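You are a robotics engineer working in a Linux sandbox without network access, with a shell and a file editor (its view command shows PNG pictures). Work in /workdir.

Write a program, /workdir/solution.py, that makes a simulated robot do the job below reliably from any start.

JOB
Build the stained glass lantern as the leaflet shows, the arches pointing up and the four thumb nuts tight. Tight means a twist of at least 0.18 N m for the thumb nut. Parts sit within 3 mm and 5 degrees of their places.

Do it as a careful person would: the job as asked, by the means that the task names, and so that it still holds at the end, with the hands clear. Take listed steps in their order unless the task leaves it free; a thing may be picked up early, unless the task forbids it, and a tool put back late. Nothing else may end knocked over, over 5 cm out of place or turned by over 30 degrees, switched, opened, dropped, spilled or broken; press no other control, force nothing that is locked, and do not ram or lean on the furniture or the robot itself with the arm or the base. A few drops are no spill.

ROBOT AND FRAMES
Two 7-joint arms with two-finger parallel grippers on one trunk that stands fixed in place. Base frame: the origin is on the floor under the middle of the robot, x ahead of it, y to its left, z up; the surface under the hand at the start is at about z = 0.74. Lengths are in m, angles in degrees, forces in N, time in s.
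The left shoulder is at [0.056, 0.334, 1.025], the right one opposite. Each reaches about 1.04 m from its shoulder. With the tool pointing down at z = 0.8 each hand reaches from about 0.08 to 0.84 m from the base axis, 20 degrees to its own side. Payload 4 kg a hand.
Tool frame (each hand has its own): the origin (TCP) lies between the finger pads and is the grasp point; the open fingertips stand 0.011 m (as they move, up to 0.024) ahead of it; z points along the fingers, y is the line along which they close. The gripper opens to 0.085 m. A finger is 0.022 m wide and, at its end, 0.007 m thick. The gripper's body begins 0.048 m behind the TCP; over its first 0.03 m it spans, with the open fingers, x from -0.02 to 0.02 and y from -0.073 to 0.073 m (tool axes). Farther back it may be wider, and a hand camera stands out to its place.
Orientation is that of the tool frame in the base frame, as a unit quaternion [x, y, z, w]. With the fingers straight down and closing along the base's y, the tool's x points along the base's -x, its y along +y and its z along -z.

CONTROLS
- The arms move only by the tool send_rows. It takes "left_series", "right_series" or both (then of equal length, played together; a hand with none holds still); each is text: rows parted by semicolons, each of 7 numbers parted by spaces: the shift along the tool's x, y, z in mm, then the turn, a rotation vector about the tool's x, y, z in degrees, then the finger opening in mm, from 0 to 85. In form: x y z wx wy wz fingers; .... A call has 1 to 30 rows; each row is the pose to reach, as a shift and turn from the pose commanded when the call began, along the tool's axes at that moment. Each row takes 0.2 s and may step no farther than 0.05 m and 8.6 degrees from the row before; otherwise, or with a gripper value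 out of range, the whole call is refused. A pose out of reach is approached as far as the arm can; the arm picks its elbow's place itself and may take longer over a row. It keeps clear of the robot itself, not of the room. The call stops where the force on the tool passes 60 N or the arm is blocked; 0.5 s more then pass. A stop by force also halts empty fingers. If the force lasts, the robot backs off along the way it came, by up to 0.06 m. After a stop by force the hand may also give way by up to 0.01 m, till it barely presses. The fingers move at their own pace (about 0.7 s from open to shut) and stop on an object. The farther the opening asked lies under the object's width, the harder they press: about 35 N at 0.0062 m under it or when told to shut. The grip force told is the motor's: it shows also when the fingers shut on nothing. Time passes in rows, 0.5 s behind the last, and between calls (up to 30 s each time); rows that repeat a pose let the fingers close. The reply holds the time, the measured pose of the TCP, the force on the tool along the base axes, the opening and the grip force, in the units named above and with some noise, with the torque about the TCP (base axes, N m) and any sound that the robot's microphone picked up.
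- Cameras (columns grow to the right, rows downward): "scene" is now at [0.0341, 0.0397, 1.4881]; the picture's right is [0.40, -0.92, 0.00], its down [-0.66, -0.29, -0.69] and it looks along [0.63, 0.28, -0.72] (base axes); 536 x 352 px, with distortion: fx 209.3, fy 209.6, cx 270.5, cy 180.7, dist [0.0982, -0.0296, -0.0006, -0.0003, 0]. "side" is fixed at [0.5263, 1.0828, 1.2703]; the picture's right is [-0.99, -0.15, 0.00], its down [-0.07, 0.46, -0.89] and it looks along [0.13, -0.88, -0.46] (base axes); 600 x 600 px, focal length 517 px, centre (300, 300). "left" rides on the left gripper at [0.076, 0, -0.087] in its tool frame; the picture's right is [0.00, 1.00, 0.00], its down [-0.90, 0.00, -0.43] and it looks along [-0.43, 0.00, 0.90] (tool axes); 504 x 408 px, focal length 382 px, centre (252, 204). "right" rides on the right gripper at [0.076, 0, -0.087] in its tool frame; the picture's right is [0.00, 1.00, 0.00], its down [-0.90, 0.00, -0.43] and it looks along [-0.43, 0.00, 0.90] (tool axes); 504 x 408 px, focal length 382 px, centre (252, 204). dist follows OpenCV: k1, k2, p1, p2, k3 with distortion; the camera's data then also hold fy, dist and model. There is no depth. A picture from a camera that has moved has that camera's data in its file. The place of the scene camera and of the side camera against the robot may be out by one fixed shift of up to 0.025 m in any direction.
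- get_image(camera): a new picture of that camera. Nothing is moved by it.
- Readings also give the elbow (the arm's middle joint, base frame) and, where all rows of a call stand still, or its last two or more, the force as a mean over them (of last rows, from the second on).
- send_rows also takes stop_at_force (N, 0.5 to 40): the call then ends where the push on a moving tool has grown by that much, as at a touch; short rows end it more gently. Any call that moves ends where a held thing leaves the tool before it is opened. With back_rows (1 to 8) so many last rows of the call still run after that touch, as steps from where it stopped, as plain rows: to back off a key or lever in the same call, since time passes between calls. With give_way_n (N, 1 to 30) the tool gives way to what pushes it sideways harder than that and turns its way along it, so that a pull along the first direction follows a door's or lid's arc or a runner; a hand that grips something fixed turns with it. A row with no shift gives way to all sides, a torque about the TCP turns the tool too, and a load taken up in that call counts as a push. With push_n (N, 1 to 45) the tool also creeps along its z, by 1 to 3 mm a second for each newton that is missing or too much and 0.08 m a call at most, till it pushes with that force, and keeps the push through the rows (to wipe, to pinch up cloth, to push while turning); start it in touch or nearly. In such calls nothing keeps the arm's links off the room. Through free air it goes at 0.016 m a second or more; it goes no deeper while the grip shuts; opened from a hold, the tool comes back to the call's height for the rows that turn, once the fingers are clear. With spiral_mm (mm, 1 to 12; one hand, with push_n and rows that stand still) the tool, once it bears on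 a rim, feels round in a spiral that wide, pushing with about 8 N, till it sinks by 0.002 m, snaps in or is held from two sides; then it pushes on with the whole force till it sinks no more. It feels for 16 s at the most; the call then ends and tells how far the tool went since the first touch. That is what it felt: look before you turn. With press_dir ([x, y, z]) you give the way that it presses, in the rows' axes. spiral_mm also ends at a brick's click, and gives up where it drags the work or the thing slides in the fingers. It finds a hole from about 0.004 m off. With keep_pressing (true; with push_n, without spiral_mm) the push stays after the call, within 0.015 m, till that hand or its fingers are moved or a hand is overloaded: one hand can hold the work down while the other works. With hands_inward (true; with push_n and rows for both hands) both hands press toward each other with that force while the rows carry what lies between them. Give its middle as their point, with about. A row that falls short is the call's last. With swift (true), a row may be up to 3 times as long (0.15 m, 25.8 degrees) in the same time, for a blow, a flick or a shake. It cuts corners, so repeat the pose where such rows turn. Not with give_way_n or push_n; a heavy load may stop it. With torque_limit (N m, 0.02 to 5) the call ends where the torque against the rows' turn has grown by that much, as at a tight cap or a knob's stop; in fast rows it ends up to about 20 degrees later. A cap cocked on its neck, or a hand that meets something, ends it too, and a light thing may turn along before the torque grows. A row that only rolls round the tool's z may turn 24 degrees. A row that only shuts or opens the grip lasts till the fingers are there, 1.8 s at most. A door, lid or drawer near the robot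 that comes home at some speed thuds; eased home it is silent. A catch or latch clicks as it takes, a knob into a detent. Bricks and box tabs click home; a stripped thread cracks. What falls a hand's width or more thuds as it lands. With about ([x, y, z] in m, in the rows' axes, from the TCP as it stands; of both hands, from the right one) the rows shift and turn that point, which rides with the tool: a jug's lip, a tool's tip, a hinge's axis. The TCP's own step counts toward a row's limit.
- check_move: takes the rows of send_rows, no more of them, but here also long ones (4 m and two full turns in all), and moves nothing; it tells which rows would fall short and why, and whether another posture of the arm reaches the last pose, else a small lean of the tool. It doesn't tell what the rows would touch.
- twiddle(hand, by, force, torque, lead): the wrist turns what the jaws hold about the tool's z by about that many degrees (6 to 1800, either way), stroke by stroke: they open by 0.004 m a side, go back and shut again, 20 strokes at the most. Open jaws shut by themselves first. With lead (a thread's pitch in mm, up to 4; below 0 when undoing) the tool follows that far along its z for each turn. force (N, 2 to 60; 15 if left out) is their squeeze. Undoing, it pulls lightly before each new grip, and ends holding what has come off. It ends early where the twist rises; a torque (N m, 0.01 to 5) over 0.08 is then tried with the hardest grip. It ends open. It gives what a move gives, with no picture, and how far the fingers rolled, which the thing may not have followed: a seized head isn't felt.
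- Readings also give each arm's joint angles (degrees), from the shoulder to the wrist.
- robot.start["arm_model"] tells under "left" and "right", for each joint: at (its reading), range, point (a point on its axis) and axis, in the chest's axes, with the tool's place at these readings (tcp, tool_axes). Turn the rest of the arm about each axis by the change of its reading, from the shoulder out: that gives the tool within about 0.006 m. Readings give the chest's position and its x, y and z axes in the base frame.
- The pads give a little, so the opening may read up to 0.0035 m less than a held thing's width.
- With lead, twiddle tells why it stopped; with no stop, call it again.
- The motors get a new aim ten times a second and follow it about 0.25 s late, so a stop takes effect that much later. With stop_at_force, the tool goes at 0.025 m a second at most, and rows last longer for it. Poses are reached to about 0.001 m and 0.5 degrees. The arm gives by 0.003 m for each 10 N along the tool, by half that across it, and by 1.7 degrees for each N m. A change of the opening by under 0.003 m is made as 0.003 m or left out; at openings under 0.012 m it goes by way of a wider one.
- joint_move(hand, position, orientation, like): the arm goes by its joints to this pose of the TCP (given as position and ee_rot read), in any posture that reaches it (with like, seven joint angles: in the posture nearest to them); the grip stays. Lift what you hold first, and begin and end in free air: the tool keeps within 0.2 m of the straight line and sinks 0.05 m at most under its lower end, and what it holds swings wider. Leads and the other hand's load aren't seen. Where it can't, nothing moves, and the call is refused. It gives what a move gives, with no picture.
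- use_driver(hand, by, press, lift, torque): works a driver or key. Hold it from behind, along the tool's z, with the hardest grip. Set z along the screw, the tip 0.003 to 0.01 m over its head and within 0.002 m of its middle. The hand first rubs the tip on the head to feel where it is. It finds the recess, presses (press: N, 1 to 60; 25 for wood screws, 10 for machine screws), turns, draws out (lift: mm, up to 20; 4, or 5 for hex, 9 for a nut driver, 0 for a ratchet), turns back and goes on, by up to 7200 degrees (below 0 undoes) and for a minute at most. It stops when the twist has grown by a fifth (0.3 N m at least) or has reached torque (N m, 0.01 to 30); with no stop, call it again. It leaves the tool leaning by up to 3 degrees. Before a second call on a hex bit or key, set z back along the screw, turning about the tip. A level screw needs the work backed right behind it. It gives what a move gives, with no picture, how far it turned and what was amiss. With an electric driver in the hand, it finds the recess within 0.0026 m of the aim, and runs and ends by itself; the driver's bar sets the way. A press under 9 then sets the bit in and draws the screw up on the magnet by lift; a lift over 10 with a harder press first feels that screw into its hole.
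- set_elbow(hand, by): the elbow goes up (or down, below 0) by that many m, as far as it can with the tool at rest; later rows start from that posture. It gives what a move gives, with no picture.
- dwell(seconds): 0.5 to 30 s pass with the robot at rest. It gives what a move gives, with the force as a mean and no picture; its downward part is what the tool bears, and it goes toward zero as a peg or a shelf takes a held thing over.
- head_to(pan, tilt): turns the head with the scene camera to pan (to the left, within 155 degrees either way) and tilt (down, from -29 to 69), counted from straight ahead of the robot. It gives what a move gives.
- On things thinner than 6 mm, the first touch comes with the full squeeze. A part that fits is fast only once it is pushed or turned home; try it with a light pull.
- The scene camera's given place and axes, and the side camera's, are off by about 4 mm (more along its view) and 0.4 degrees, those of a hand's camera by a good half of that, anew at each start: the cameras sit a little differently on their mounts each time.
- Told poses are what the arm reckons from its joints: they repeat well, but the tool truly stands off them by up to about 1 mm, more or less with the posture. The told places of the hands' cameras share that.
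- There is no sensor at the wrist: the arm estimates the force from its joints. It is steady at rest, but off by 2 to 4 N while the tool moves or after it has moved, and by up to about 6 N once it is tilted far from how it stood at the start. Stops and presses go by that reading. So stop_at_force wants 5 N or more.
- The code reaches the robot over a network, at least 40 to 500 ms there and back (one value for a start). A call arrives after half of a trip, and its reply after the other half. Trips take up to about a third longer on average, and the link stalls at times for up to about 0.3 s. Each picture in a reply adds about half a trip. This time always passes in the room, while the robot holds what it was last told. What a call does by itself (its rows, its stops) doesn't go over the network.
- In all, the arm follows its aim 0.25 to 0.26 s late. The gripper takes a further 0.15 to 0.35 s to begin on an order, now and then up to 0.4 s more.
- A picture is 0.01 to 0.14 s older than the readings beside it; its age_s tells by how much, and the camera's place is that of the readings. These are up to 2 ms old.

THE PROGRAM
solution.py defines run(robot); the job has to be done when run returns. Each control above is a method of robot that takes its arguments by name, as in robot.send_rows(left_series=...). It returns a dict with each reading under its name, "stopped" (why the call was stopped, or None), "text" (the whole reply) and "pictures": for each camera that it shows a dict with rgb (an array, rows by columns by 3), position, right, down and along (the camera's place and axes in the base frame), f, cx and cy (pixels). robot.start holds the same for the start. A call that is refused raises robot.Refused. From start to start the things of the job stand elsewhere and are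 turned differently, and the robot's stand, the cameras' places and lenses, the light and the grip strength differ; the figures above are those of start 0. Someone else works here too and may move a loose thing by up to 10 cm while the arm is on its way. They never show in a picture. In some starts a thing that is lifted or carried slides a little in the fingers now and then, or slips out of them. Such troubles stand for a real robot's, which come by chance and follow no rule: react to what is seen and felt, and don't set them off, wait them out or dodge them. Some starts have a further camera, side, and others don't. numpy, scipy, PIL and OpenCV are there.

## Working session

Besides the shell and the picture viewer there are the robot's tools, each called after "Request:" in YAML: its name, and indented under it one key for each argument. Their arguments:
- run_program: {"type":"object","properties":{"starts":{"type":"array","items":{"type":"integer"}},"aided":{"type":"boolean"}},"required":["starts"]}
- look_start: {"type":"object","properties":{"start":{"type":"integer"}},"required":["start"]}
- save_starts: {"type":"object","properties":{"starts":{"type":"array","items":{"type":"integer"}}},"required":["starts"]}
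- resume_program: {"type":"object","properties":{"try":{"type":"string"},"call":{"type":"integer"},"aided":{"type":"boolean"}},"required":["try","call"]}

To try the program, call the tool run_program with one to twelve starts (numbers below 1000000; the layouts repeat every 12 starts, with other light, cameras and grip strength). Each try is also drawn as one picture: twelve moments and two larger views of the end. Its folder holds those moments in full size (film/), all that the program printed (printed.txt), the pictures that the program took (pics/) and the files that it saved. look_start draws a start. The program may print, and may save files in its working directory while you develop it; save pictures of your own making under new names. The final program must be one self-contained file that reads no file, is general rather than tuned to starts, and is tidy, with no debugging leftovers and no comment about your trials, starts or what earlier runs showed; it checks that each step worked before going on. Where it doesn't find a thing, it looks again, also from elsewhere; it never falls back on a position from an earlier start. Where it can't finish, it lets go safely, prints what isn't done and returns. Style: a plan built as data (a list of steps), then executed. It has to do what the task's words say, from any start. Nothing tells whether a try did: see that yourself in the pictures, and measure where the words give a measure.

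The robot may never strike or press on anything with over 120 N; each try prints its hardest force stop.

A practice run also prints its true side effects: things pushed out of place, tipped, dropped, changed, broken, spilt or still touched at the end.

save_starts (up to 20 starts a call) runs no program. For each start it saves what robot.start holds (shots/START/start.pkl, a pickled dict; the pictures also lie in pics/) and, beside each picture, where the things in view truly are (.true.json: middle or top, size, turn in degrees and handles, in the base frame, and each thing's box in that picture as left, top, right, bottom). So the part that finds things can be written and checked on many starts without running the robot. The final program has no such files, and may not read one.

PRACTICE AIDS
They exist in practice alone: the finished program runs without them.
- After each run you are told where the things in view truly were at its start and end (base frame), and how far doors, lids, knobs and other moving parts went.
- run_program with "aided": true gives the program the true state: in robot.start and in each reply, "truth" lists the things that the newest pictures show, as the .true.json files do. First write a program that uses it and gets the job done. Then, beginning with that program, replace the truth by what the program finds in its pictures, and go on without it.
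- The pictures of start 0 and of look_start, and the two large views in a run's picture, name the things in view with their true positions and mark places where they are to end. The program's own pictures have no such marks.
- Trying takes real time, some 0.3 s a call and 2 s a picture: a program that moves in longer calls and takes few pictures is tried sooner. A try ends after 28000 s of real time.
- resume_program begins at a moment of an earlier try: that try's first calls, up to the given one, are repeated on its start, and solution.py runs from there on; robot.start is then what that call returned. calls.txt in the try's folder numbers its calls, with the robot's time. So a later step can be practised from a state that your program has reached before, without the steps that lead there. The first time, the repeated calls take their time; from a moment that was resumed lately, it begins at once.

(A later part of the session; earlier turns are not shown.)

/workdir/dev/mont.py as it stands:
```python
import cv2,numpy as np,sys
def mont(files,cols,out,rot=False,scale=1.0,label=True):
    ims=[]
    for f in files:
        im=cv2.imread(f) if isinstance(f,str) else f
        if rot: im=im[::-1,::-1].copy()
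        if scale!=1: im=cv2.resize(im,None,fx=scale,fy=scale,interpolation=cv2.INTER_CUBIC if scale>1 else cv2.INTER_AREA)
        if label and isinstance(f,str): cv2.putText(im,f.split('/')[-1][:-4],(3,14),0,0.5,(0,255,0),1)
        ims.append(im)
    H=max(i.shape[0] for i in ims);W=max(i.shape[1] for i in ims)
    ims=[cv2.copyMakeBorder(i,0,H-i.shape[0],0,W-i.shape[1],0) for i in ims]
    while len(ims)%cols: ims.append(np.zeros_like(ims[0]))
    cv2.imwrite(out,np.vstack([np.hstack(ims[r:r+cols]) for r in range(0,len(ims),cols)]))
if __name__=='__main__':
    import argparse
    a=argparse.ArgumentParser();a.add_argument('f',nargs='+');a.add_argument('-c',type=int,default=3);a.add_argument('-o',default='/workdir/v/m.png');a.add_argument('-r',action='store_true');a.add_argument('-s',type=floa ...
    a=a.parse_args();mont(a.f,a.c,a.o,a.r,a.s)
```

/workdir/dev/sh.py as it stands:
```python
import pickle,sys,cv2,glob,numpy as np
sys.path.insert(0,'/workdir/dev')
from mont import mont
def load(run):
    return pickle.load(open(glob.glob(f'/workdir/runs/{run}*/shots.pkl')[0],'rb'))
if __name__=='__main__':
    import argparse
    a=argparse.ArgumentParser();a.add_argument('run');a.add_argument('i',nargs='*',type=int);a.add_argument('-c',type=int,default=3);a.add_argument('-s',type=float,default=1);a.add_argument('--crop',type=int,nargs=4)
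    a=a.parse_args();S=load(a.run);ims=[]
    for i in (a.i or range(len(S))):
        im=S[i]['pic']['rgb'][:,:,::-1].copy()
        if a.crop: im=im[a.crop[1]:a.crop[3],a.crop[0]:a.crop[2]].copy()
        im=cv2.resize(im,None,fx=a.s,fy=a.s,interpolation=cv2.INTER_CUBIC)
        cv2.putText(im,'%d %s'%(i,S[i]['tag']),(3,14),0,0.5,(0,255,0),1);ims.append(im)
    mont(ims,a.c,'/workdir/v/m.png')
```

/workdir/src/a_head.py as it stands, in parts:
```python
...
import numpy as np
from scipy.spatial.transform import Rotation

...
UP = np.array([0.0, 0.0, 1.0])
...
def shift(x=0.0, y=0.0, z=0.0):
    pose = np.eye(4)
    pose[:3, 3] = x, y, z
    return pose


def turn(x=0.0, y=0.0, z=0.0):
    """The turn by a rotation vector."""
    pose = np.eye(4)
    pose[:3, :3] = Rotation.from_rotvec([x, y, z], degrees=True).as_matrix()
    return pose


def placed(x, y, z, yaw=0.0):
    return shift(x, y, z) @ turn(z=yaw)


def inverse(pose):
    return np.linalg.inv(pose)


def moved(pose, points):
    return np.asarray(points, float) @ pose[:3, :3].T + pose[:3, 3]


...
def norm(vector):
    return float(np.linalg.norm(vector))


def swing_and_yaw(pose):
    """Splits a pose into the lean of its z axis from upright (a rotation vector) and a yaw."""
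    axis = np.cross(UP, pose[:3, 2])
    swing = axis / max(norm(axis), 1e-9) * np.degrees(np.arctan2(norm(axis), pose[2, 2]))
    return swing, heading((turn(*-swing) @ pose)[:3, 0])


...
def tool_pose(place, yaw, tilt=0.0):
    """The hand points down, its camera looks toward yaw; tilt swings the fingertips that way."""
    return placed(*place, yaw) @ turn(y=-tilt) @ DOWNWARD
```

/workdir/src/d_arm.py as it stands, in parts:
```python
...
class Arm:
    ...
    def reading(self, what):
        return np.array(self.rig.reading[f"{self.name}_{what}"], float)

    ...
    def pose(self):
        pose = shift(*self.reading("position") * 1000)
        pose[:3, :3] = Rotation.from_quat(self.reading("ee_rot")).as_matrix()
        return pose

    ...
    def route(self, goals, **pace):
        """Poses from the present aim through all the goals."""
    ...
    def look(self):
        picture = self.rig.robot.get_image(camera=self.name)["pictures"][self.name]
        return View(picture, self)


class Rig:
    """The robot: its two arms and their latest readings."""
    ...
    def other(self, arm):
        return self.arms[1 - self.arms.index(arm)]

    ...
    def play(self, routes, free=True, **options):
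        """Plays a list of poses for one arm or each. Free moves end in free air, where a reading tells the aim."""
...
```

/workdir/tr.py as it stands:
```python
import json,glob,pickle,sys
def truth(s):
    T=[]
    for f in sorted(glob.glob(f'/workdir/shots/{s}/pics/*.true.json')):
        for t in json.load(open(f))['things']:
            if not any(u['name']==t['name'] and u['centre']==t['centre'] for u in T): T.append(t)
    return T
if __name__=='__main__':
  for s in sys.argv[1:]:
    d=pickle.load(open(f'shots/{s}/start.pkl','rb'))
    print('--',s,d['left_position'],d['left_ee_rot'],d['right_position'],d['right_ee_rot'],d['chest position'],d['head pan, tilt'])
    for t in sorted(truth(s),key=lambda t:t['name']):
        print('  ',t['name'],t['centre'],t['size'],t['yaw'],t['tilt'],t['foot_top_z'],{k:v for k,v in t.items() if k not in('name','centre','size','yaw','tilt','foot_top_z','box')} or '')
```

View /workdir/v/m.png

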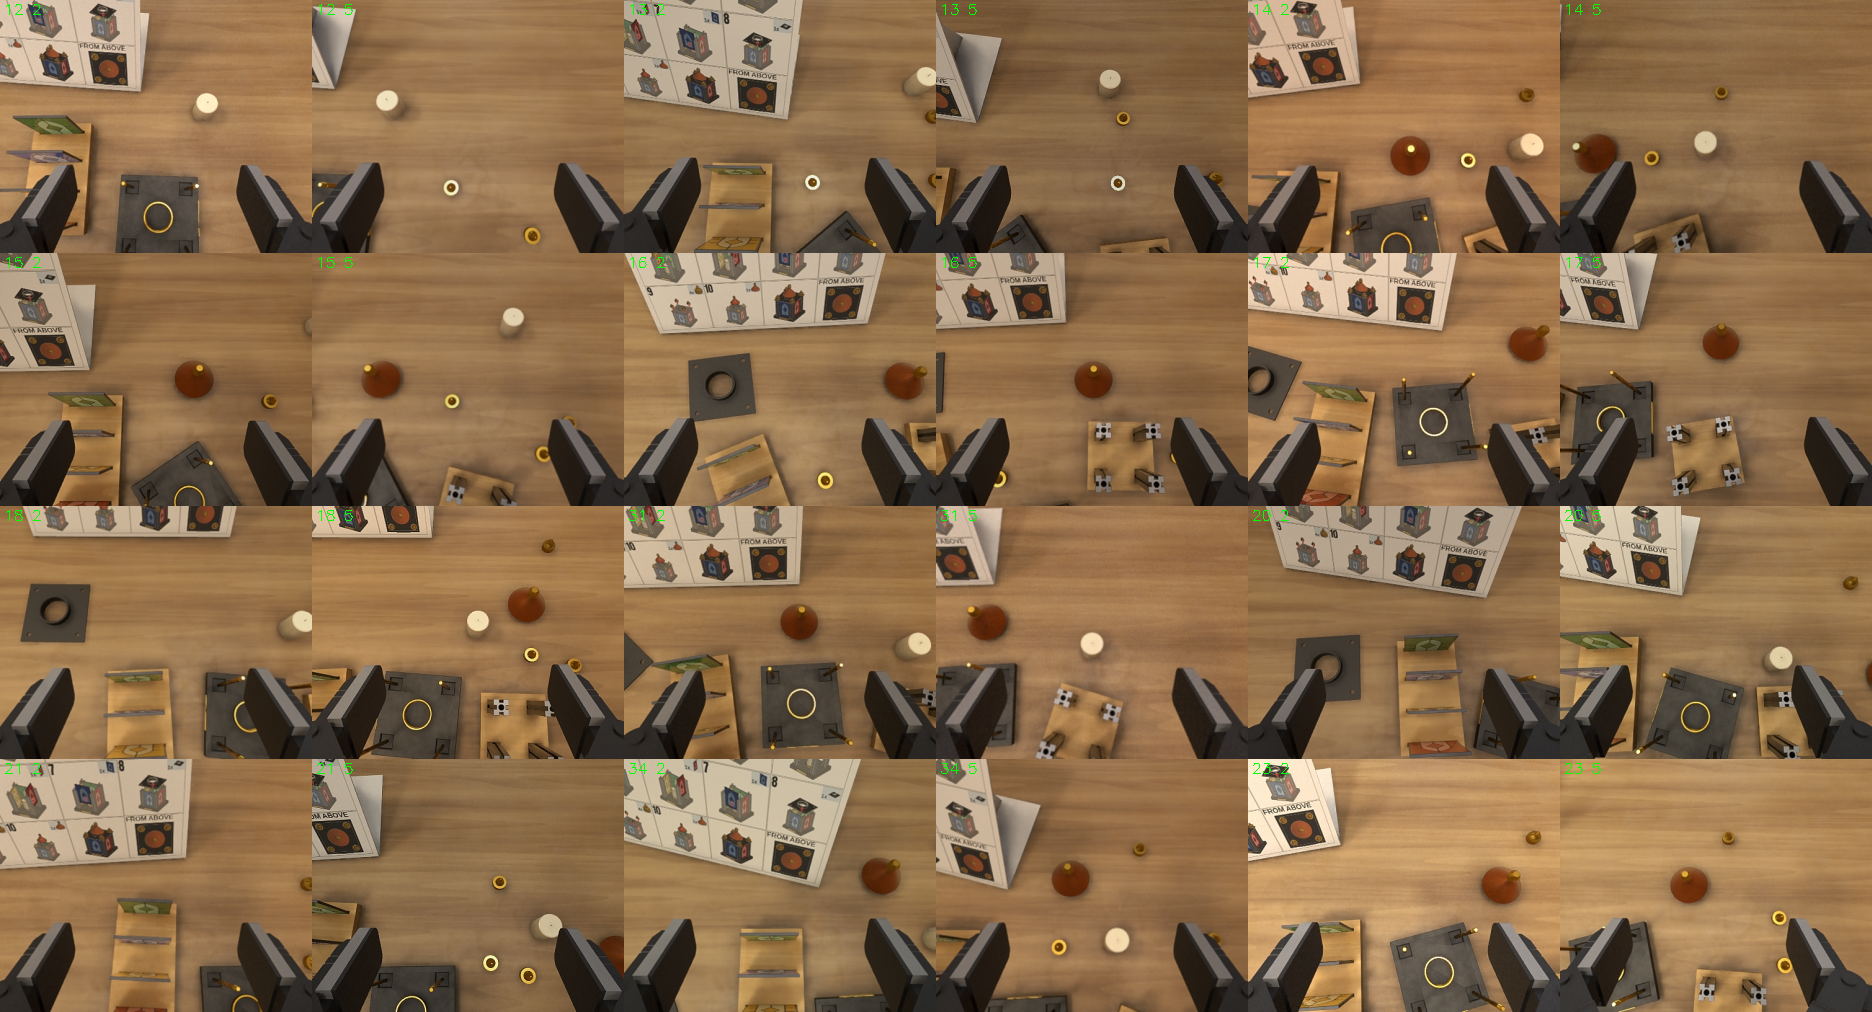

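```bash
cd /workdir; cat > src/b_shapes.py <<'E'


# ---------------------------------------------------------------- shapes

class Shape:
    """Sharp edges (rows of point and direction), cones, whose outline depends on the eye, and convex solids."""

    def __init__(self, edges=(), cones=(), solids=()):
        self.edges = np.vstack([np.empty((0, 6)), *edges])
        self.cones, self.solids = list(cones), list(solids)

    def __add__(self, other):
        return Shape([self.edges, other.edges], self.cones + other.cones, self.solids + other.solids)

    def outline(self, eye):
        edges = [self.edges]
        for x, y, z0, r0, z1, r1 in self.cones:
            width = (r0 + (r1 - r0) * (eye[2] - z0) / (z1 - z0)) / max(np.hypot(eye[0] - x, eye[1] - y), 1e-6)
            if abs(width) < 1:
                for angle in np.arctan2(eye[1] - y, eye[0] - x) + np.arccos(width) * np.array([1, -1]):
                    c, s = np.cos(angle), np.sin(angle)
                    edges.append(line_edge((x + r0 * c, y + r0 * s, z0), (x + r1 * c, y + r1 * s, z1)))
        return np.vstack(edges)


def line_edge(start, end, spacing=2.5):
    way = np.subtract(end, start, dtype=float)
    count = max(round(norm(way) / spacing), 1)
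    shares = (np.arange(count)[:, None] + 0.5) / count
    return np.hstack([start + shares * way, np.tile(way / norm(way), (count, 1))])


def circle_edge(x, y, z, radius):
    angles = np.linspace(0, 2 * np.pi, max(round(2.5 * radius), 14), endpoint=False)
    c, s = np.cos(angles), np.sin(angles)
    return np.column_stack([x + radius * c, y + radius * s, z + 0 * c, -s, c, 0 * c])


def loop_edge(corners, z, spacing=2.5):
    return np.vstack([line_edge((*a, z), (*b, z), spacing) for a, b in zip(corners, corners[1:] + corners[:1])])


def rectangle(half_x, half_y, x=0.0, y=0.0):
    return [(x - half_x, y - half_y), (x + half_x, y - half_y), (x + half_x, y + half_y), (x - half_x, y + half_y)]


def hull(points):
    """The convex solid round the points, as planes whose normals point out."""
    return np.unique(ConvexHull(points).equations.round(5), axis=0)


def block(corners, z0, z1):
    edges = [loop_edge(corners, z0), loop_edge(corners, z1)] + [line_edge((*c, z0), (*c, z1)) for c in corners]
    return Shape(edges, solids=[hull([(*corner, z) for corner in corners for z in (z0, z1)])])


def lathe(profile, x=0.0, y=0.0):
    """A round body from its profile, a list of (height, radius)."""
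    cones = [(x, y, z0, r0, z1, r1) for (z0, r0), (z1, r1) in zip(profile, profile[1:]) if z1 > z0]
    solids = [hull(np.vstack([circle_edge(0, 0, z, 8)[:, :3] * (r / 8, r / 8, 1) + (x, y, 0)
                              for z, r in ((z0, r0), (z1, r1))])) for _, _, z0, r0, z1, r1 in cones]
    return Shape([circle_edge(x, y, z, r) for z, r in profile if r > 1.5], cones, solids)


TABLE = 740.0
PLATE_TOP, ROD_TOP, ROD_SPACING = 17.0, 135.0, 46.0
POST_LENGTH, POCKET_DEPTH, PANE_HEIGHT, CROWN_THICKNESS, COLLAR_TOP = 110.0, 5.0, 104.0, 3.0, 18.0
CORNERS = rectangle(ROD_SPACING, ROD_SPACING)


def base_shape():
    shape = block(rectangle(67, 67), 3, PLATE_TOP)
    shape += Shape([circle_edge(0, 0, PLATE_TOP + 8.8, radius) for radius in (21.6, 23.6)])
    for x, y in CORNERS:
        rod = lathe([(PLATE_TOP + 3, 3), (ROD_TOP - 2, 3)], x, y)
        shape += Shape([circle_edge(x, y, ROD_TOP, 2), loop_edge(rectangle(11.4, 11.4, x, y), PLATE_TOP)],
                       rod.cones, rod.solids)
    return shape


def post_shape():
    side = np.array([(10, -10), (10, -2.8), (5.75, -2.8), (5.75, 2.8), (10, 2.8)])
    section = [tuple(corner) for yaw in range(0, 360, 90) for corner in side @ turn(z=-yaw)[:2, :2]]
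    edges = [loop_edge(section, POST_LENGTH, 1.5), loop_edge(section, 0), circle_edge(0, 0, POST_LENGTH, 3.75)]
    edges += [line_edge((*corner, 0), (*corner, POST_LENGTH)) for corner in section if max(np.abs(corner)) > 9]
    return Shape(edges, solids=block(rectangle(10, 10), 0, POST_LENGTH).solids)


def pane_shape():
    corners = rectangle(39.25, 2)
    ends = [line_edge((x, -2, z), (x, 2, z), 0.8)[1:-1] for x in (-39.25, 39.25) for z in (0, PANE_HEIGHT)]
    return block(corners, 0, PANE_HEIGHT) + Shape(ends)


def crown_shape():
    holes = [circle_edge(x, y, CROWN_THICKNESS, 3.7) for x, y in CORNERS] + [circle_edge(0, 0, COLLAR_TOP, 25.8)]
    return (block(rectangle(60, 60), 0, CROWN_THICKNESS) + lathe([(CROWN_THICKNESS, 28), (COLLAR_TOP, 28)])
            + Shape(holes))


@dataclass(frozen=True, eq=False)
class Kind:
    """What is known of a kind of thing before it is seen."""
    name: str
    shape: Shape
    period: float           # the turn after which it looks the same; 0 for round things
    width: float = 0.0      # between the fingers
    tip_height: float = 0.0  # of the fingertips in a grip
    grip_period: float = 15.0
    tint: tuple = ()        # places on it and the colour they have


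BASE = Kind("base", base_shape(), 90, 48, PLATE_TOP + 2, 90)
HOLDER = Kind("post holder", block(rectangle(55, 55), 0, 20), 90)
RACK = Kind("pane rack", block(rectangle(52, 95), 0, 22), 180)
POST = Kind("post", post_shape(), 90, 20, POST_LENGTH - 24, 90)
PANE = Kind("pane", pane_shape(), 180, 4, PANE_HEIGHT - 20, 180)
CROWN = Kind("crown plate", crown_shape(), 90, 56, CROWN_THICKNESS + 2)
CANDLE = Kind("candle", lathe([(0, 19), (50, 19)]), 0, 38, 28)
NUT = Kind("thumb nut", lathe([(0, 12.7), (12, 12.7), (12, 8), (16, 4), (20, 6.3), (29.5, 0.7)]), 0, 25.4, 2)
ROOF = Kind("roof", lathe([(8, 36), (10, 36), (48, 4.5), (52, 4.5), (54, 9), (66, 9), (71, 4)]), 0, 18, 50)


def tip_lead(gap):
    """How far the fingertips stand ahead of the TCP."""
    return np.sqrt(57.15 ** 2 - (gap / 2 - 5.4) ** 2) - 32.5


def hand_pieces(gap):
    """The corners of the convex pieces of the hand, in the tool frame."""
    def box(xs, ys, zs):
        return np.array(list(itertools.product(xs, ys, zs)), float)

    tip, inner, knuckle = tip_lead(gap), gap / 2, 65 + gap / 10
    finger = [np.vstack([box((-11, 11), (inner, inner + 7.5), (tip, tip - 38)),
                         box((-11, 11), (inner + 13,), (tip - 20, tip - 38))]),
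              np.vstack([box((-14, 14), (inner + 1, inner + 26), (tip - 38,)),
                         box((-20, 20), (inner + 4, inner + 30), (tip - 48,)),
                         box((-20, 20), (6, knuckle), (-58, -90))])]
    body = [box((-30, 30), (-38, 38), (-52, -75)), box((-54, 45), (-45, 45), (-75, -300)),
            box((60, 98), (-24, 24), (-78, -116)), box((40, 85), (-47, 47), (-116, -155))]
    return finger + [piece * (1, -1, 1) for piece in finger] + body


@dataclass(eq=False)
class Thing:
    kind: Kind
    pose: np.ndarray
    name: str = ""
    riders: list = field(default_factory=list)

    @property
    def place(self):
        return self.pose[:3, 3]

    @property
    def pieces(self):
        return [self, *self.riders]

    def move_to(self, pose):
        change = pose @ inverse(self.pose)
        for piece in self.pieces:
            piece.pose = change @ piece.pose

    def solids(self, margin=0.0):
        return [planes @ inverse(self.pose) - (0, 0, 0, margin) for planes in self.kind.shape.solids]
E
sed -i 's/^from scipy.spatial.transform import Rotation/from scipy.spatial import ConvexHull\nfrom scipy.spatial.transform import Rotation/' src/a_head.py
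python3 - <<'E'
import sys; sys.path.insert(0,'/workdir/dev')
exec(open('/workdir/src/a_head.py').read()+open('/workdir/src/b_shapes.py').read())
from sh import load, mont
S=load('006_start10'); print([(i,s['tag'],s['r'][s['h']+'_finger_gap']) for i,s in enumerate(S)])
for k in (BASE,POST,PANE,CROWN,CANDLE,NUT,ROOF): print(k.name,len(k.shape.edges),[len(s) for s in k.shape.solids])
ims=[]
for s in S[:9]:
    p=s['pic'];h=s['h'];r=s['r']
    T=shift(*np.array(r[h+'_position'])*1000);T[:3,:3]=Rotation.from_quat(r[h+'_ee_rot']).as_matrix()
    A=np.array([p['right'],p['down'],p['along']]);o=np.array(p['position'])*1000
    im=p['rgb'][:,:,::-1].copy()
    im=np.clip(255*(im/255.)**.6,0,255).astype(np.uint8)
    for pc in hand_pieces(r[h+'_finger_gap']*1000)[:5]:
        q=(moved(T,pc)-o)@A.T; q=q[q[:,2]>5]; uv=q[:,:2]/q[:,2:]*p['f']+[p['cx'],p['cy']]
        cv2.polylines(im,[cv2.convexHull(uv.astype(np.int32))],True,(0,255,0))
    ims.append(im)
mont(ims,3,'/workdir/v/m.png')
E
```

```text
[(0, 'y90', 0.0853), (1, 'y90 g30', 0.0853), (2, 'g30', 0.0296), (3, 'y90 g0', 0.0853), (4, 'g0', 0.0), (5, 'y90 g55', 0.0853), (6, 'g55', 0.0548), (7, 'y180', 0.0853), (8, 'ring', 0.0619), (9, 'lifted', 0.0481), (10, 'moved', 0.0481), (11, 'pane', 0.004), (12, 'lean', 0.0044)]
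base 769 [6, 22, 22, 22, 22]
post 670 [6]
pane 312 [6]
crown plate 648 [6, 22]
candle 96 [22]
thumb nut 114 [22, 22, 22, 22]
roof 266 [22, 22, 22, 22, 22, 22]
```

View /workdir/v/m.png

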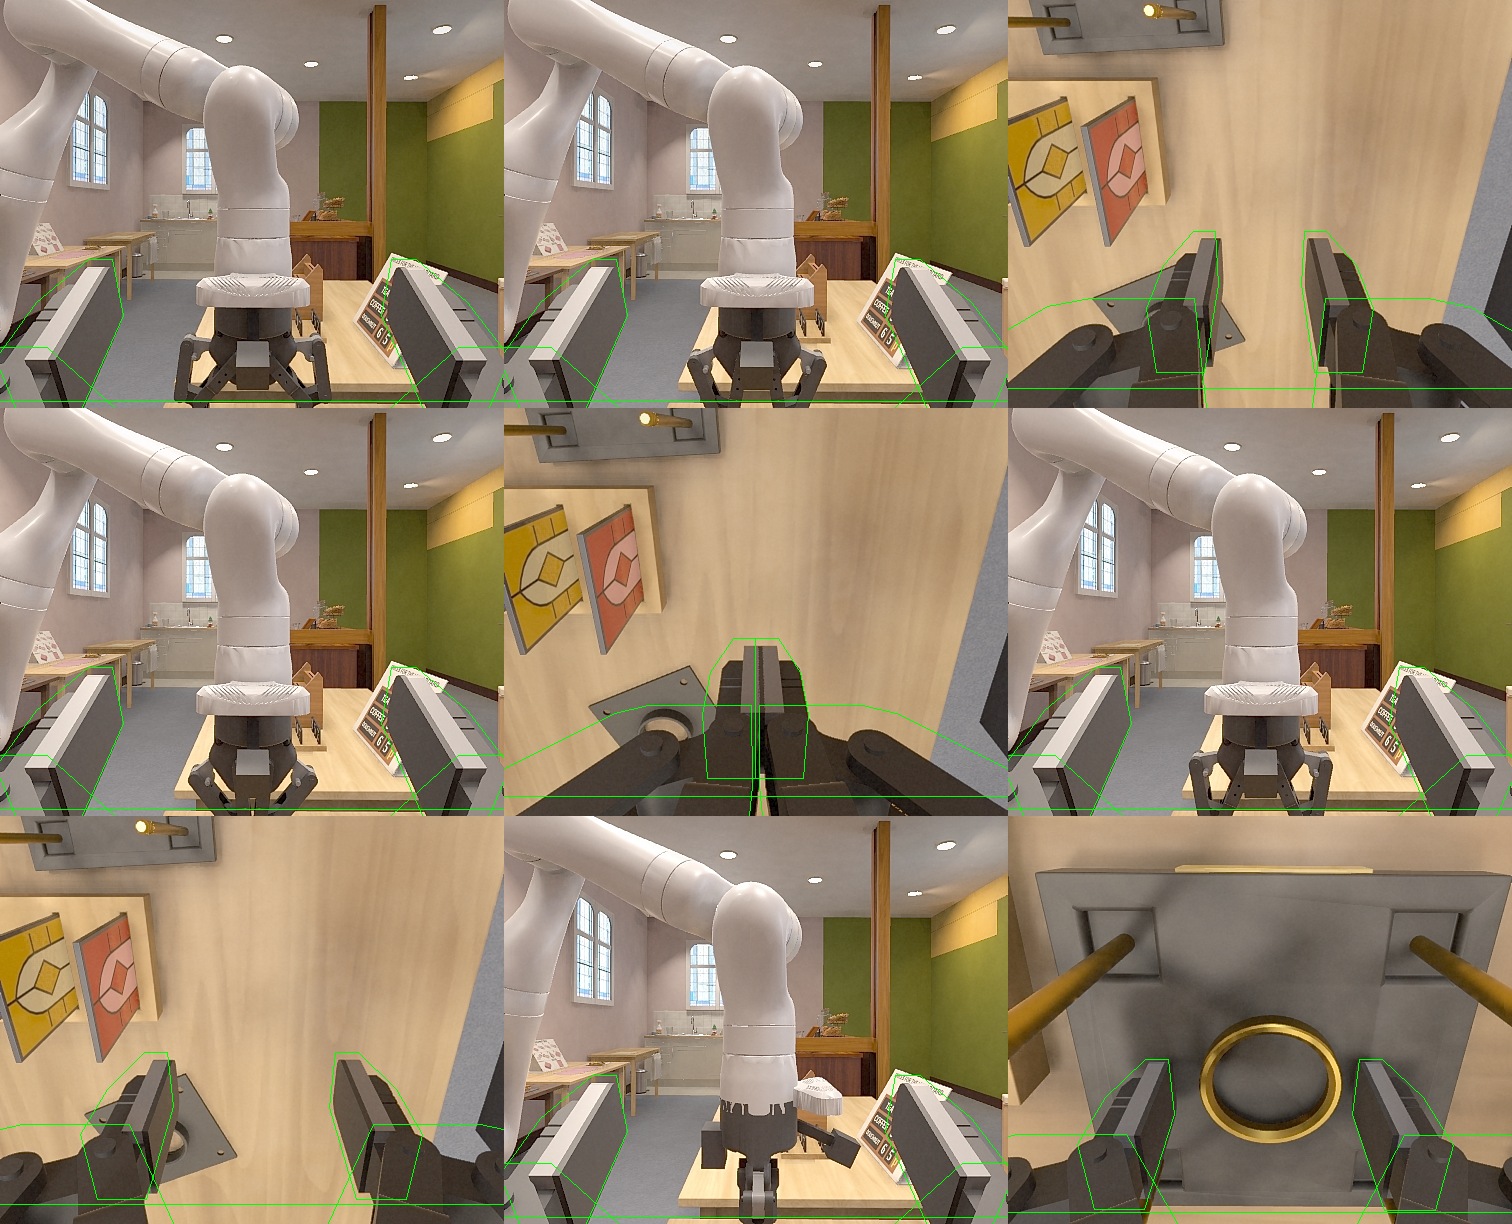

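```bash
cd /workdir; cat > src/c_vision.py <<'E'


# ---------------------------------------------------------------- pictures

def sampled(image, pixels, smoothness=cv2.INTER_LINEAR):
    pixels = np.float32(pixels)
    if pixels.size == 0:
        return np.zeros((*pixels.shape[:-1], *image.shape[2:]), np.float32)
    values = cv2.remap(image, pixels.reshape(len(pixels), -1, 2), None, smoothness, borderMode=cv2.BORDER_REPLICATE)
    return values.reshape(*pixels.shape[:-1], *image.shape[2:])


def hidden(points, eye, solids):
    """Which of the points lie in or behind one of the solids."""
    result = np.zeros(len(points), bool)
    for planes in solids:
        at_point, at_eye = points @ planes[:, :3].T + planes[:, 3], planes[:, :3] @ eye + planes[:, 3]
        crossing = at_point / np.where(at_point == at_eye, 1e-9, at_point - at_eye)
        enters = np.where(at_point > 0, np.where(at_eye > 0, 2, crossing), 0).max(1)
        leaves = np.where((at_eye > 0) & (at_point <= 0), crossing, 1).min(1)
        result |= enters < leaves
    return result


class View:
    """A picture from a hand camera, with the place of the camera and the hand."""

    def __init__(self, picture, arm):
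        self.arm, self.tool = arm, arm.pose
        self.rgb = np.float32(picture["rgb"])
        self.light = cv2.GaussianBlur((self.rgb / 255) ** GAMMA, (0, 0), 0.5)
        left, _, right = np.linalg.svd(np.transpose([picture["right"], picture["down"], picture["along"]]))
        self.told = shift(*np.array(picture["position"]) * 1000)
        self.told[:3, :3] = left @ right
        self.focal, self.centre = picture["f"], np.array([picture["cx"], picture["cy"]]) - 0.5
        self.fingers = [hull(moved(self.tool, piece)) for piece in hand_pieces(arm.gap)[:5]]
        self.open = self.beside_fingers(arm.gap)
        self.table_colour = np.median(self.rgb[self.open], axis=0)

    @property
    def camera(self):
        return self.told @ self.arm.mount_error

    @property
    def eye(self):
        return self.camera[:3, 3]

    def pixels(self, points):
        local = moved(inverse(self.camera), points)
        return local[..., :2] / np.maximum(local[..., 2:], 5) * self.focal + self.centre

    def beside_fingers(self, gap):
        mask = np.zeros(self.rgb.shape[:2], np.uint8)
        for piece in hand_pieces(gap)[:5]:
            cv2.fillConvexPoly(mask, cv2.convexHull(np.int32(self.pixels(moved(self.tool, piece)))), 1)
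        return cv2.dilate(mask, np.ones((19, 19))) == 0

    def shows(self, points, things, own=None):
        """Which of the points are in the picture and hidden neither by the fingers nor by one of the things."""
        pixels = self.pixels(points)
        shown = np.all((pixels > 3) & (pixels < np.array(self.rgb.shape[1::-1]) - 4), axis=1)
        solids = [planes - (0, 0, 0, 1.0 if self.arm.calibrated else 3.0) for planes in self.fingers]
        for thing in things:
            solids += thing.solids(-0.2 if thing is own else 0.6)
        shown[shown] = ~hidden(points[shown], self.eye, solids)
        return shown

    def edges_of(self, thing, others):
        """The points and directions of the visible edges of a thing and of what rides on it."""
        things = thing.pieces + [other for other in others if other not in thing.pieces]
        edges = []
        for piece in thing.pieces:
            local = piece.kind.shape.outline(moved(inverse(piece.pose), self.eye))
            points, directions = moved(piece.pose, local[:, :3]), local[:, 3:] @ piece.pose[:3, :3].T
            edges.append(np.hstack([points, directions])[self.shows(points, things, piece)])
        return np.vstack(edges)

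    def measure(self, edges, width):
        """Seeks the edges in the picture, within width pixels to either side.

        Gives for each its offset in pixels, its contrast, and how the offset answers to a shift of the point.
        """
        points = edges[:, :3]
        pixels = self.pixels(points)
        along = self.pixels(points + edges[:, 3:] * 0.1) - pixels
        along /= np.linalg.norm(along, axis=1, keepdims=True) + 1e-9
        across = along[:, ::-1] * (-1, 1)
        steps = np.arange(-width - 1, width + 1.01, 0.5)
        profile = np.mean([sampled(self.light, (pixels + k * along)[:, None] + across[:, None] * steps[:, None],
                                   cv2.INTER_CUBIC) for k in (-1, 0, 1)], axis=0)
        slope = np.linalg.norm(profile[:, 2:] - profile[:, :-2], axis=2)
        contrast = slope / (np.linalg.norm(profile[:, 1:-1], axis=2) + 0.1 * norm((self.table_colour / 255) ** GAMMA)) / GAMMA
        steps = steps[1:-1]
        peaks = np.zeros_like(slope, bool)
        peaks[:, 1:-1] = (slope[:, 1:-1] >= slope[:, 2:]) & (slope[:, 1:-1] >= slope[:, :-2])
        merit = peaks * np.minimum(contrast, 0.25) * np.exp(-(steps / width) ** 2)
        rows, best = np.arange(len(points)), np.clip(merit.argmax(1), 1, len(steps) - 2)
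        before, peak, after = (slope[rows, best + k] for k in (-1, 0, 1))
        offsets = steps[best] + 0.25 * (before - after) / np.minimum(before - 2 * peak + after, -1e-9) * peaks[rows, best]
        response = np.stack([((self.pixels(points + 0.1 * axis) - pixels) * across).sum(1) * 10 for axis in np.eye(3)], 1)
        self.polarity = np.sign((profile[rows, best + 2] - profile[rows, best]).sum(1))
        return offsets, contrast[rows, best] * peaks[rows, best], response

    def colour_at(self, points, things, own=None):
        """The colours of those points that can be seen, as multiples of the colour of the table."""
        return sampled(self.rgb, self.pixels(points[self.shows(points, things, own)])) / self.table_colour


# ---------------------------------------------------------------- fitting shapes to pictures

GAMMA = 2.2
EDGE_NOISE = 1.5
FAINT = 0.035
ON_TABLE = (10, 10, 1, 0, 0, 10)


def twist(change):
    return shift(*change[:3]) @ turn(*change[3:])


def twist_response(edges, response, frame):
    """How the offsets of edges answer to shifts along the axes of a frame and turns about them."""
    axes = frame[:3, :3]
    return np.hstack([response @ axes, np.radians(np.cross(edges[:, :3] - frame[:3, 3], response) @ axes)])


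def robust_step(matrix, offsets, contrast, width, spread, so_far):
    """The change that explains the offsets best, given how far each unknown may be off."""
    trust = np.clip(contrast / 0.15, 0, 1) * (contrast > FAINT) / EDGE_NOISE ** 2
    stiffness = 1 / np.maximum(spread, 1e-6) ** 2
    step = np.zeros(len(spread))
    for tolerance in (1.0, 0.5, 0.3, 0.2, 0.2):
        weighted = matrix.T * trust / (1 + ((offsets - matrix @ step) / (tolerance * width)) ** 2)
        step = np.linalg.solve(weighted @ matrix + np.diag(stiffness), weighted @ offsets - stiffness * so_far)
    return step


def fit(thing, views, others, spread=ON_TABLE, frame=None, widths=(6, 4, 2.5, 1.5, 1.5)):
    """Moves the thing till its edges match the pictures; tells which share of them does.

    spread says how far it may be off, along and about the axes of the frame.
    """
    frame = shift(*thing.place) if frame is None else frame
    start, change = thing.pose, np.zeros(6)
    for width in widths:
        matrix, offsets, contrast = [], [], []
        for view in views:
            edges = view.edges_of(thing, others)
            found = view.measure(edges, width)
            matrix.append(twist_response(edges, found[2], frame @ shift(*change[:3])))
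            offsets.append(found[0])
            contrast.append(found[1])
        matrix, offsets, contrast = np.vstack(matrix), np.hstack(offsets), np.hstack(contrast)
        if len(offsets) < 12:
            return 0.0
        step = robust_step(matrix, offsets, contrast, width, np.array(spread), change)
        change += step
        thing.move_to(frame @ twist(change) @ inverse(frame) @ start)
    return float(np.mean((contrast > 2 * FAINT) & (np.abs(offsets - matrix @ step) < 0.8)))


def calibrate(arm, views, thing, others):
    """Finds how the camera truly sits on the hand, from views of one thing from many sides."""
    frame, start = shift(*thing.place), thing.pose
    spread = np.array([10, 10, 0.7, 0, 0, 10] + [2.5] * 3 + [0.3] * 3 + [0.4] * 3 * len(views))
    change = np.zeros(len(spread))
    for width in (8, 5, 3, 2, 1.5, 1.5):
        matrix, offsets, contrast = [], [], []
        for i, view in enumerate(views):
            own = slice(12 + 3 * i, 15 + 3 * i)
            thing.move_to(frame @ shift(*change[own]) @ twist(change[:6]) @ inverse(frame) @ start)
            edges = view.edges_of(thing, others)
            found = view.measure(edges, width)
            rows = np.zeros((len(edges), len(spread)))
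            rows[:, :6] = twist_response(edges, found[2], frame @ shift(*change[:3]))
            rows[:, 6:12] = -twist_response(edges, found[2], view.camera)
            rows[:, own] = found[2]
            matrix.append(rows)
            offsets.append(found[0])
            contrast.append(found[1])
        change += robust_step(np.vstack(matrix), np.hstack(offsets), np.hstack(contrast), width, spread, change)
        arm.mount_error = twist(change[6:12])
    thing.move_to(frame @ twist(change[:6]) @ inverse(frame) @ start)
    arm.calibrated = True
    return change
E
cat > dev/lib.py <<'E'
import sys,glob,pickle,time; sys.path.insert(0,'/workdir/dev'); sys.path.insert(0,'/workdir')
exec(''.join(open(f).read() for f in sorted(glob.glob('/workdir/src/*.py'))))
from sh import load, mont
from tr import truth
np.set_printoptions(precision=2,suppress=True,linewidth=170)
class FakeArm:
    def __init__(s,name): s.name=name; s.mount_error=np.eye(4); s.calibrated=False
def views_of(S,arms=None):
    arms=arms or {h:FakeArm(h) for h in('left','right')}; out=[]
    for s in S:
        h=s['h'];r=s['r'];a=arms[h]
        a.pose=shift(*np.array(r[h+'_position'])*1000);a.pose[:3,:3]=Rotation.from_quat(r[h+'_ee_rot']).as_matrix();a.gap=r[h+'_finger_gap']*1000
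        out.append(View(s['pic'],a))
    return out
def overlay(v,things,others=None,scale=2,crop=True,gamma=0.8):
    im=cv2.resize((255*(v.rgb[:,:,::-1]/255)**gamma).astype(np.uint8),None,fx=scale,fy=scale,interpolation=cv2.INTER_CUBIC)
    U=[]
    for t in things:
        uv=(v.pixels(v.edges_of(t,others or things)[:,:3])+.5)*scale-.5; U.append(uv)
        for u in uv: im[min(int(round(u[1])),im.shape[0]-1),min(int(round(u[0])),im.shape[1]-1)]=(0,255,0); cv2.circle(im,(int(round(u[0])),int(round(u[1]))),1 if scale>1.5 else 0,(0,255,0),-1)
    U=np.vstack(U)
    if crop and len(U):
        lo=np.maximum(U.min(0)-25,0).astype(int); hi=(U.max(0)+25).astype(int); im=im[lo[1]:hi[1],lo[0]:hi[0]]
    return im
def xyyaw(p): return np.r_[p[:3,3],swing_and_yaw(p)[1],swing_and_yaw(p)[0][:2]]
def bias(views,t,others=()):
    A=[];B=[];W=[]
    for i,v in enumerate(views):
        e=v.edges_of(t,others);o,c,g=v.measure(e,1.5);ok=(c>0.07)&(abs(o)<1)
        A.append((o*v.polarity)[ok]);B.append(o[ok])
    A=np.hstack(A);B=np.hstack(B);return round(float(np.median(A)),3),round(float(np.median(abs(B))),3),len(A)
E
cat > /tmp/t1.py <<'E'
exec(open('/workdir/dev/lib.py').read())
S=load('005_start10')
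for GAMMA in (1,1.5,2.2):
    V=views_of(S); t=Thing(BASE,placed(548,75,740,93)); t0=time.time()
    c=calibrate(V[0].arm,V[:9],t,[]); print(GAMMA,xyyaw(t.pose),c[6:12],np.abs(c[12:]).max(),bias(V[:9],t),time.time()-t0)
    print(c[12:].reshape(-1,3).T)
    for v in V[:9:2]:
        u=Thing(BASE,t.pose); s=fit(u,[v],[]); print('  ',round(s,2),xyyaw(u.pose),bias([v],u))
    u=Thing(CROWN,placed(546,413,740,-156)); s=fit(u,V[10:13],[],widths=(12,8,4,2.5,1.5)); print('crown',s,xyyaw(u.pose),bias(V[10:13],u))
E
python3 /tmp/t1.py
```

```text
1 [547.32  76.44 739.76  92.73   0.    -0.  ] [-2.04  0.45 -3.24  0.05  0.2   0.08] 0.37442312077665135 (-0.031, 0.242, 8098) 0.4086611270904541
[[ 0.13  0.02  0.09  0.1  -0.05  0.02  0.16 -0.37 -0.11]
 [-0.01 -0.02  0.04 -0.1   0.11  0.19  0.1  -0.15 -0.16]
 [ 0.14 -0.01  0.1  -0.15 -0.07 -0.12 -0.15  0.08  0.09]]
   0.93 [547.44  76.42 739.95  92.72   0.    -0.  ] (-0.053, 0.186, 900)
   0.91 [547.42  76.47 739.91  92.72   0.    -0.  ] (-0.053, 0.189, 885)
   0.94 [547.26  76.55 739.65  92.73   0.    -0.  ] (-0.025, 0.189, 904)
   0.94 [547.49  76.52 739.53  92.69   0.    -0.  ] (-0.028, 0.191, 901)
   0.92 [547.21  76.27 739.9   92.76   0.    -0.  ] (-0.054, 0.194, 831)
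crown 0.9534545454545454 [ 546.25  414.37  740.21 -155.52    0.      0.  ] (0.121, 0.235, 1346)
1.5 [547.32  76.44 739.76  92.73   0.    -0.  ] [-2.05  0.45 -3.19  0.05  0.2   0.08] 0.38757108799509027 (-0.002, 0.226, 8037) 0.3909785747528076
[[ 0.13  0.01  0.1   0.11 -0.05  0.03  0.16 -0.39 -0.11]
 [-0.02 -0.02  0.04 -0.12  0.12  0.19  0.12 -0.15 -0.15]
 [ 0.14  0.    0.11 -0.12 -0.08 -0.13 -0.14  0.05  0.09]]
   0.93 [547.45  76.42 739.96  92.72   0.    -0.  ] (-0.024, 0.171, 895)
   0.91 [547.42  76.47 739.93  92.73   0.    -0.  ] (-0.019, 0.164, 879)
   0.94 [547.25  76.56 739.64  92.74   0.    -0.  ] (0.005, 0.168, 903)
   0.95 [547.49  76.55 739.57  92.69   0.    -0.  ] (-0.008, 0.171, 904)
   0.91 [547.21  76.28 739.9   92.76   0.    -0.  ] (-0.021, 0.185, 816)
crown 0.9534545454545454 [ 546.25  414.37  740.2  -155.52    0.      0.  ] (0.127, 0.23, 1343)
2.2 [547.31  76.43 739.77  92.73   0.    -0.  ] [-2.03  0.43 -3.13  0.05  0.2   0.07] 0.39271218518054357 (0.029, 0.222, 7845) 0.3887300491333008
[[ 0.14  0.01  0.11  0.12 -0.06  0.03  0.16 -0.39 -0.11]
 [-0.03 -0.01  0.05 -0.14  0.12  0.19  0.13 -0.15 -0.14]
 [ 0.14  0.02  0.11 -0.07 -0.1  -0.13 -0.13  0.02  0.08]]
   0.92 [547.44  76.41 739.97  92.72   0.    -0.  ] (0.009, 0.163, 877)
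   0.88 [547.43  76.47 739.93  92.73   0.    -0.  ] (0.02, 0.156, 854)
   0.92 [547.23  76.56 739.61  92.74   0.    -0.  ] (0.036, 0.156, 890)
   0.93 [547.48  76.55 739.57  92.69   0.    -0.  ] (0.017, 0.166, 890)
   0.89 [547.19  76.28 739.89  92.76   0.    -0.  ] (0.001, 0.184, 798)
crown 0.9389090909090909 [ 546.25  414.38  740.2  -155.52    0.      0.  ] (0.136, 0.233, 1329)
```

```bash
cd /workdir; cat >> src/c_vision.py <<'E'


# ---------------------------------------------------------------- searching the table

class Chart:
    """What some views show of a part of the table, laid out on a grid."""
    CELL = 2.0

    def __init__(self, views, low, high):
        self.views, self.low = views, np.array(low, float)
        self.size = tuple(int(n) for n in np.subtract(high, low) / self.CELL)
        self.edge_maps = {}

    def layers(self, height):
        """Each picture as it falls on a level plane, and where it is valid."""
        grid = np.array([[self.CELL, 0, self.low[0]], [0, self.CELL, self.low[1]], [0, 0, height], [0, 0, 1]])
        for view in self.views:
            lens = np.array([[view.focal, 0, view.centre[0]], [0, view.focal, view.centre[1]], [0, 0, 1]])
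            matrix = lens @ inverse(view.camera)[:3] @ grid
            blur = 0.35 * self.CELL * view.focal / max(view.eye[2] - height, 50)
            colours, valid = (cv2.warpPerspective(image, matrix, self.size, flags=cv2.WARP_INVERSE_MAP | cv2.INTER_LINEAR)
                              for image in (cv2.GaussianBlur(view.rgb / view.table_colour, (0, 0), blur),
                                            np.float32(view.open)))
            yield colours, cv2.erode(valid, np.ones((3, 3))) > 0.99

    def edge_map(self, height):
        """The edges that the views agree on at this height, as complex numbers with twice their direction."""
        if height not in self.edge_maps:
            total, count = 0, 0
            for colours, valid in self.layers(height):
                slope = cv2.Sobel(colours, -1, 1, 0) + 1j * cv2.Sobel(colours, -1, 0, 1)
                total = total + (slope ** 2).sum(2) / ((np.abs(slope) ** 2).sum(2) + 0.5) * valid
                count = count + valid
            mean = -total / np.maximum(count, 1)
            self.edge_maps[height] = [cv2.GaussianBlur(np.float32(part), (0, 0), 0.8) for part in (mean.real, mean.imag)]
        return self.edge_maps[height]

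    def candidates(self, thing, period, count):
        """The poses, shifted and turned on the table, in which the level edges of the thing match best."""
        eye = thing.place + 450 * UP
        edges = []
        for piece in thing.pieces:
            local = piece.kind.shape.outline(moved(inverse(piece.pose), eye))
            points, directions = moved(piece.pose, local[:, :3]), local[:, 3:] @ piece.pose[:3, :3].T
            shown = ~hidden(points, eye, [planes for other in thing.pieces for planes in other.solids(-0.2)])
            edges.append(np.hstack([points - thing.place * (1, 1, 0), directions])[shown & (np.abs(directions[:, 2]) < 0.5)])
        edges = np.vstack(edges)
        spots, ways, levels = edges[:, :2] @ (1, 1j) / self.CELL, edges[:, 3:5] @ (1, 1j), np.round(edges[:, 2] / 4) * 4
        main_levels = [level for level in np.unique(levels) if np.mean(levels == level) > 0.12]
        radius = int(np.abs(spots).max()) + 2
        best, best_yaw = np.full(self.size[::-1], -1.0), np.zeros(self.size[::-1])
        for yaw in np.arange(0, max(period, 1), 130 / radius):
            spin, score = np.exp(1j * np.radians(yaw)), 0
            for level in main_levels:
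                spot, way = spots[levels == level] * spin + radius * (1 + 1j), ways[levels == level] * spin
                kernel = np.zeros((2 * radius + 1,) * 2, complex)
                np.add.at(kernel, (np.int32(spot.imag + 0.5), np.int32(spot.real + 0.5)), way ** 2 / len(edges))
                for layer, part in zip(self.edge_map(level), (kernel.real, kernel.imag)):
                    score = score + cv2.filter2D(layer, -1, np.float32(part), borderType=cv2.BORDER_CONSTANT)
            best_yaw[score > best] = yaw
            best = np.maximum(best, score)
        rows, columns = np.nonzero(best == cv2.dilate(best, np.ones((9, 9))))
        for i in np.argsort(-best[rows, columns])[:count]:
            x, y = self.low + self.CELL * np.array([columns[i], rows[i]])
            self.last = best[rows[i], columns[i]]
            yield placed(x, y, 0, best_yaw[rows[i], columns[i]]) @ shift(*-thing.place[:2]) @ thing.pose
E
sed -i 's/^GAMMA = 2.2/GAMMA = 1.5/' src/c_vision.py
cat > dev/t_survey.py <<'E'
import pickle
SH=[]
class View:
    def __init__(s,pic,arm):
        SH.append(dict(pic=pic,h=arm.name,tag='',r={k:v for k,v in arm.rig.reading.items() if k not in('pictures','text','truth')}))
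def run(robot):
    rig=Rig(robot); L,R=rig.arms
    for x,t,yl,yr in [(480,25,220,-300),(600,33,220,-300),(720,42,220,-300),(720,42,480,-40),(600,33,480,-40),(480,25,480,-40)]:
        rt={a:a.route([tool_pose((x,y,1090),180,-t)]) for a,y in ((L,yl),(R,yr))}
        rt={a:p+p[-1:] for a,p in rt.items()}
        s=rig.play(rt)
        if s: print(s)
        L.look();R.look()
    pickle.dump(SH,open('shots.pkl','wb'))
E
cat src/a_head.py src/d_arm.py dev/t_survey.py > solution.py
```

```text
(no output)
```

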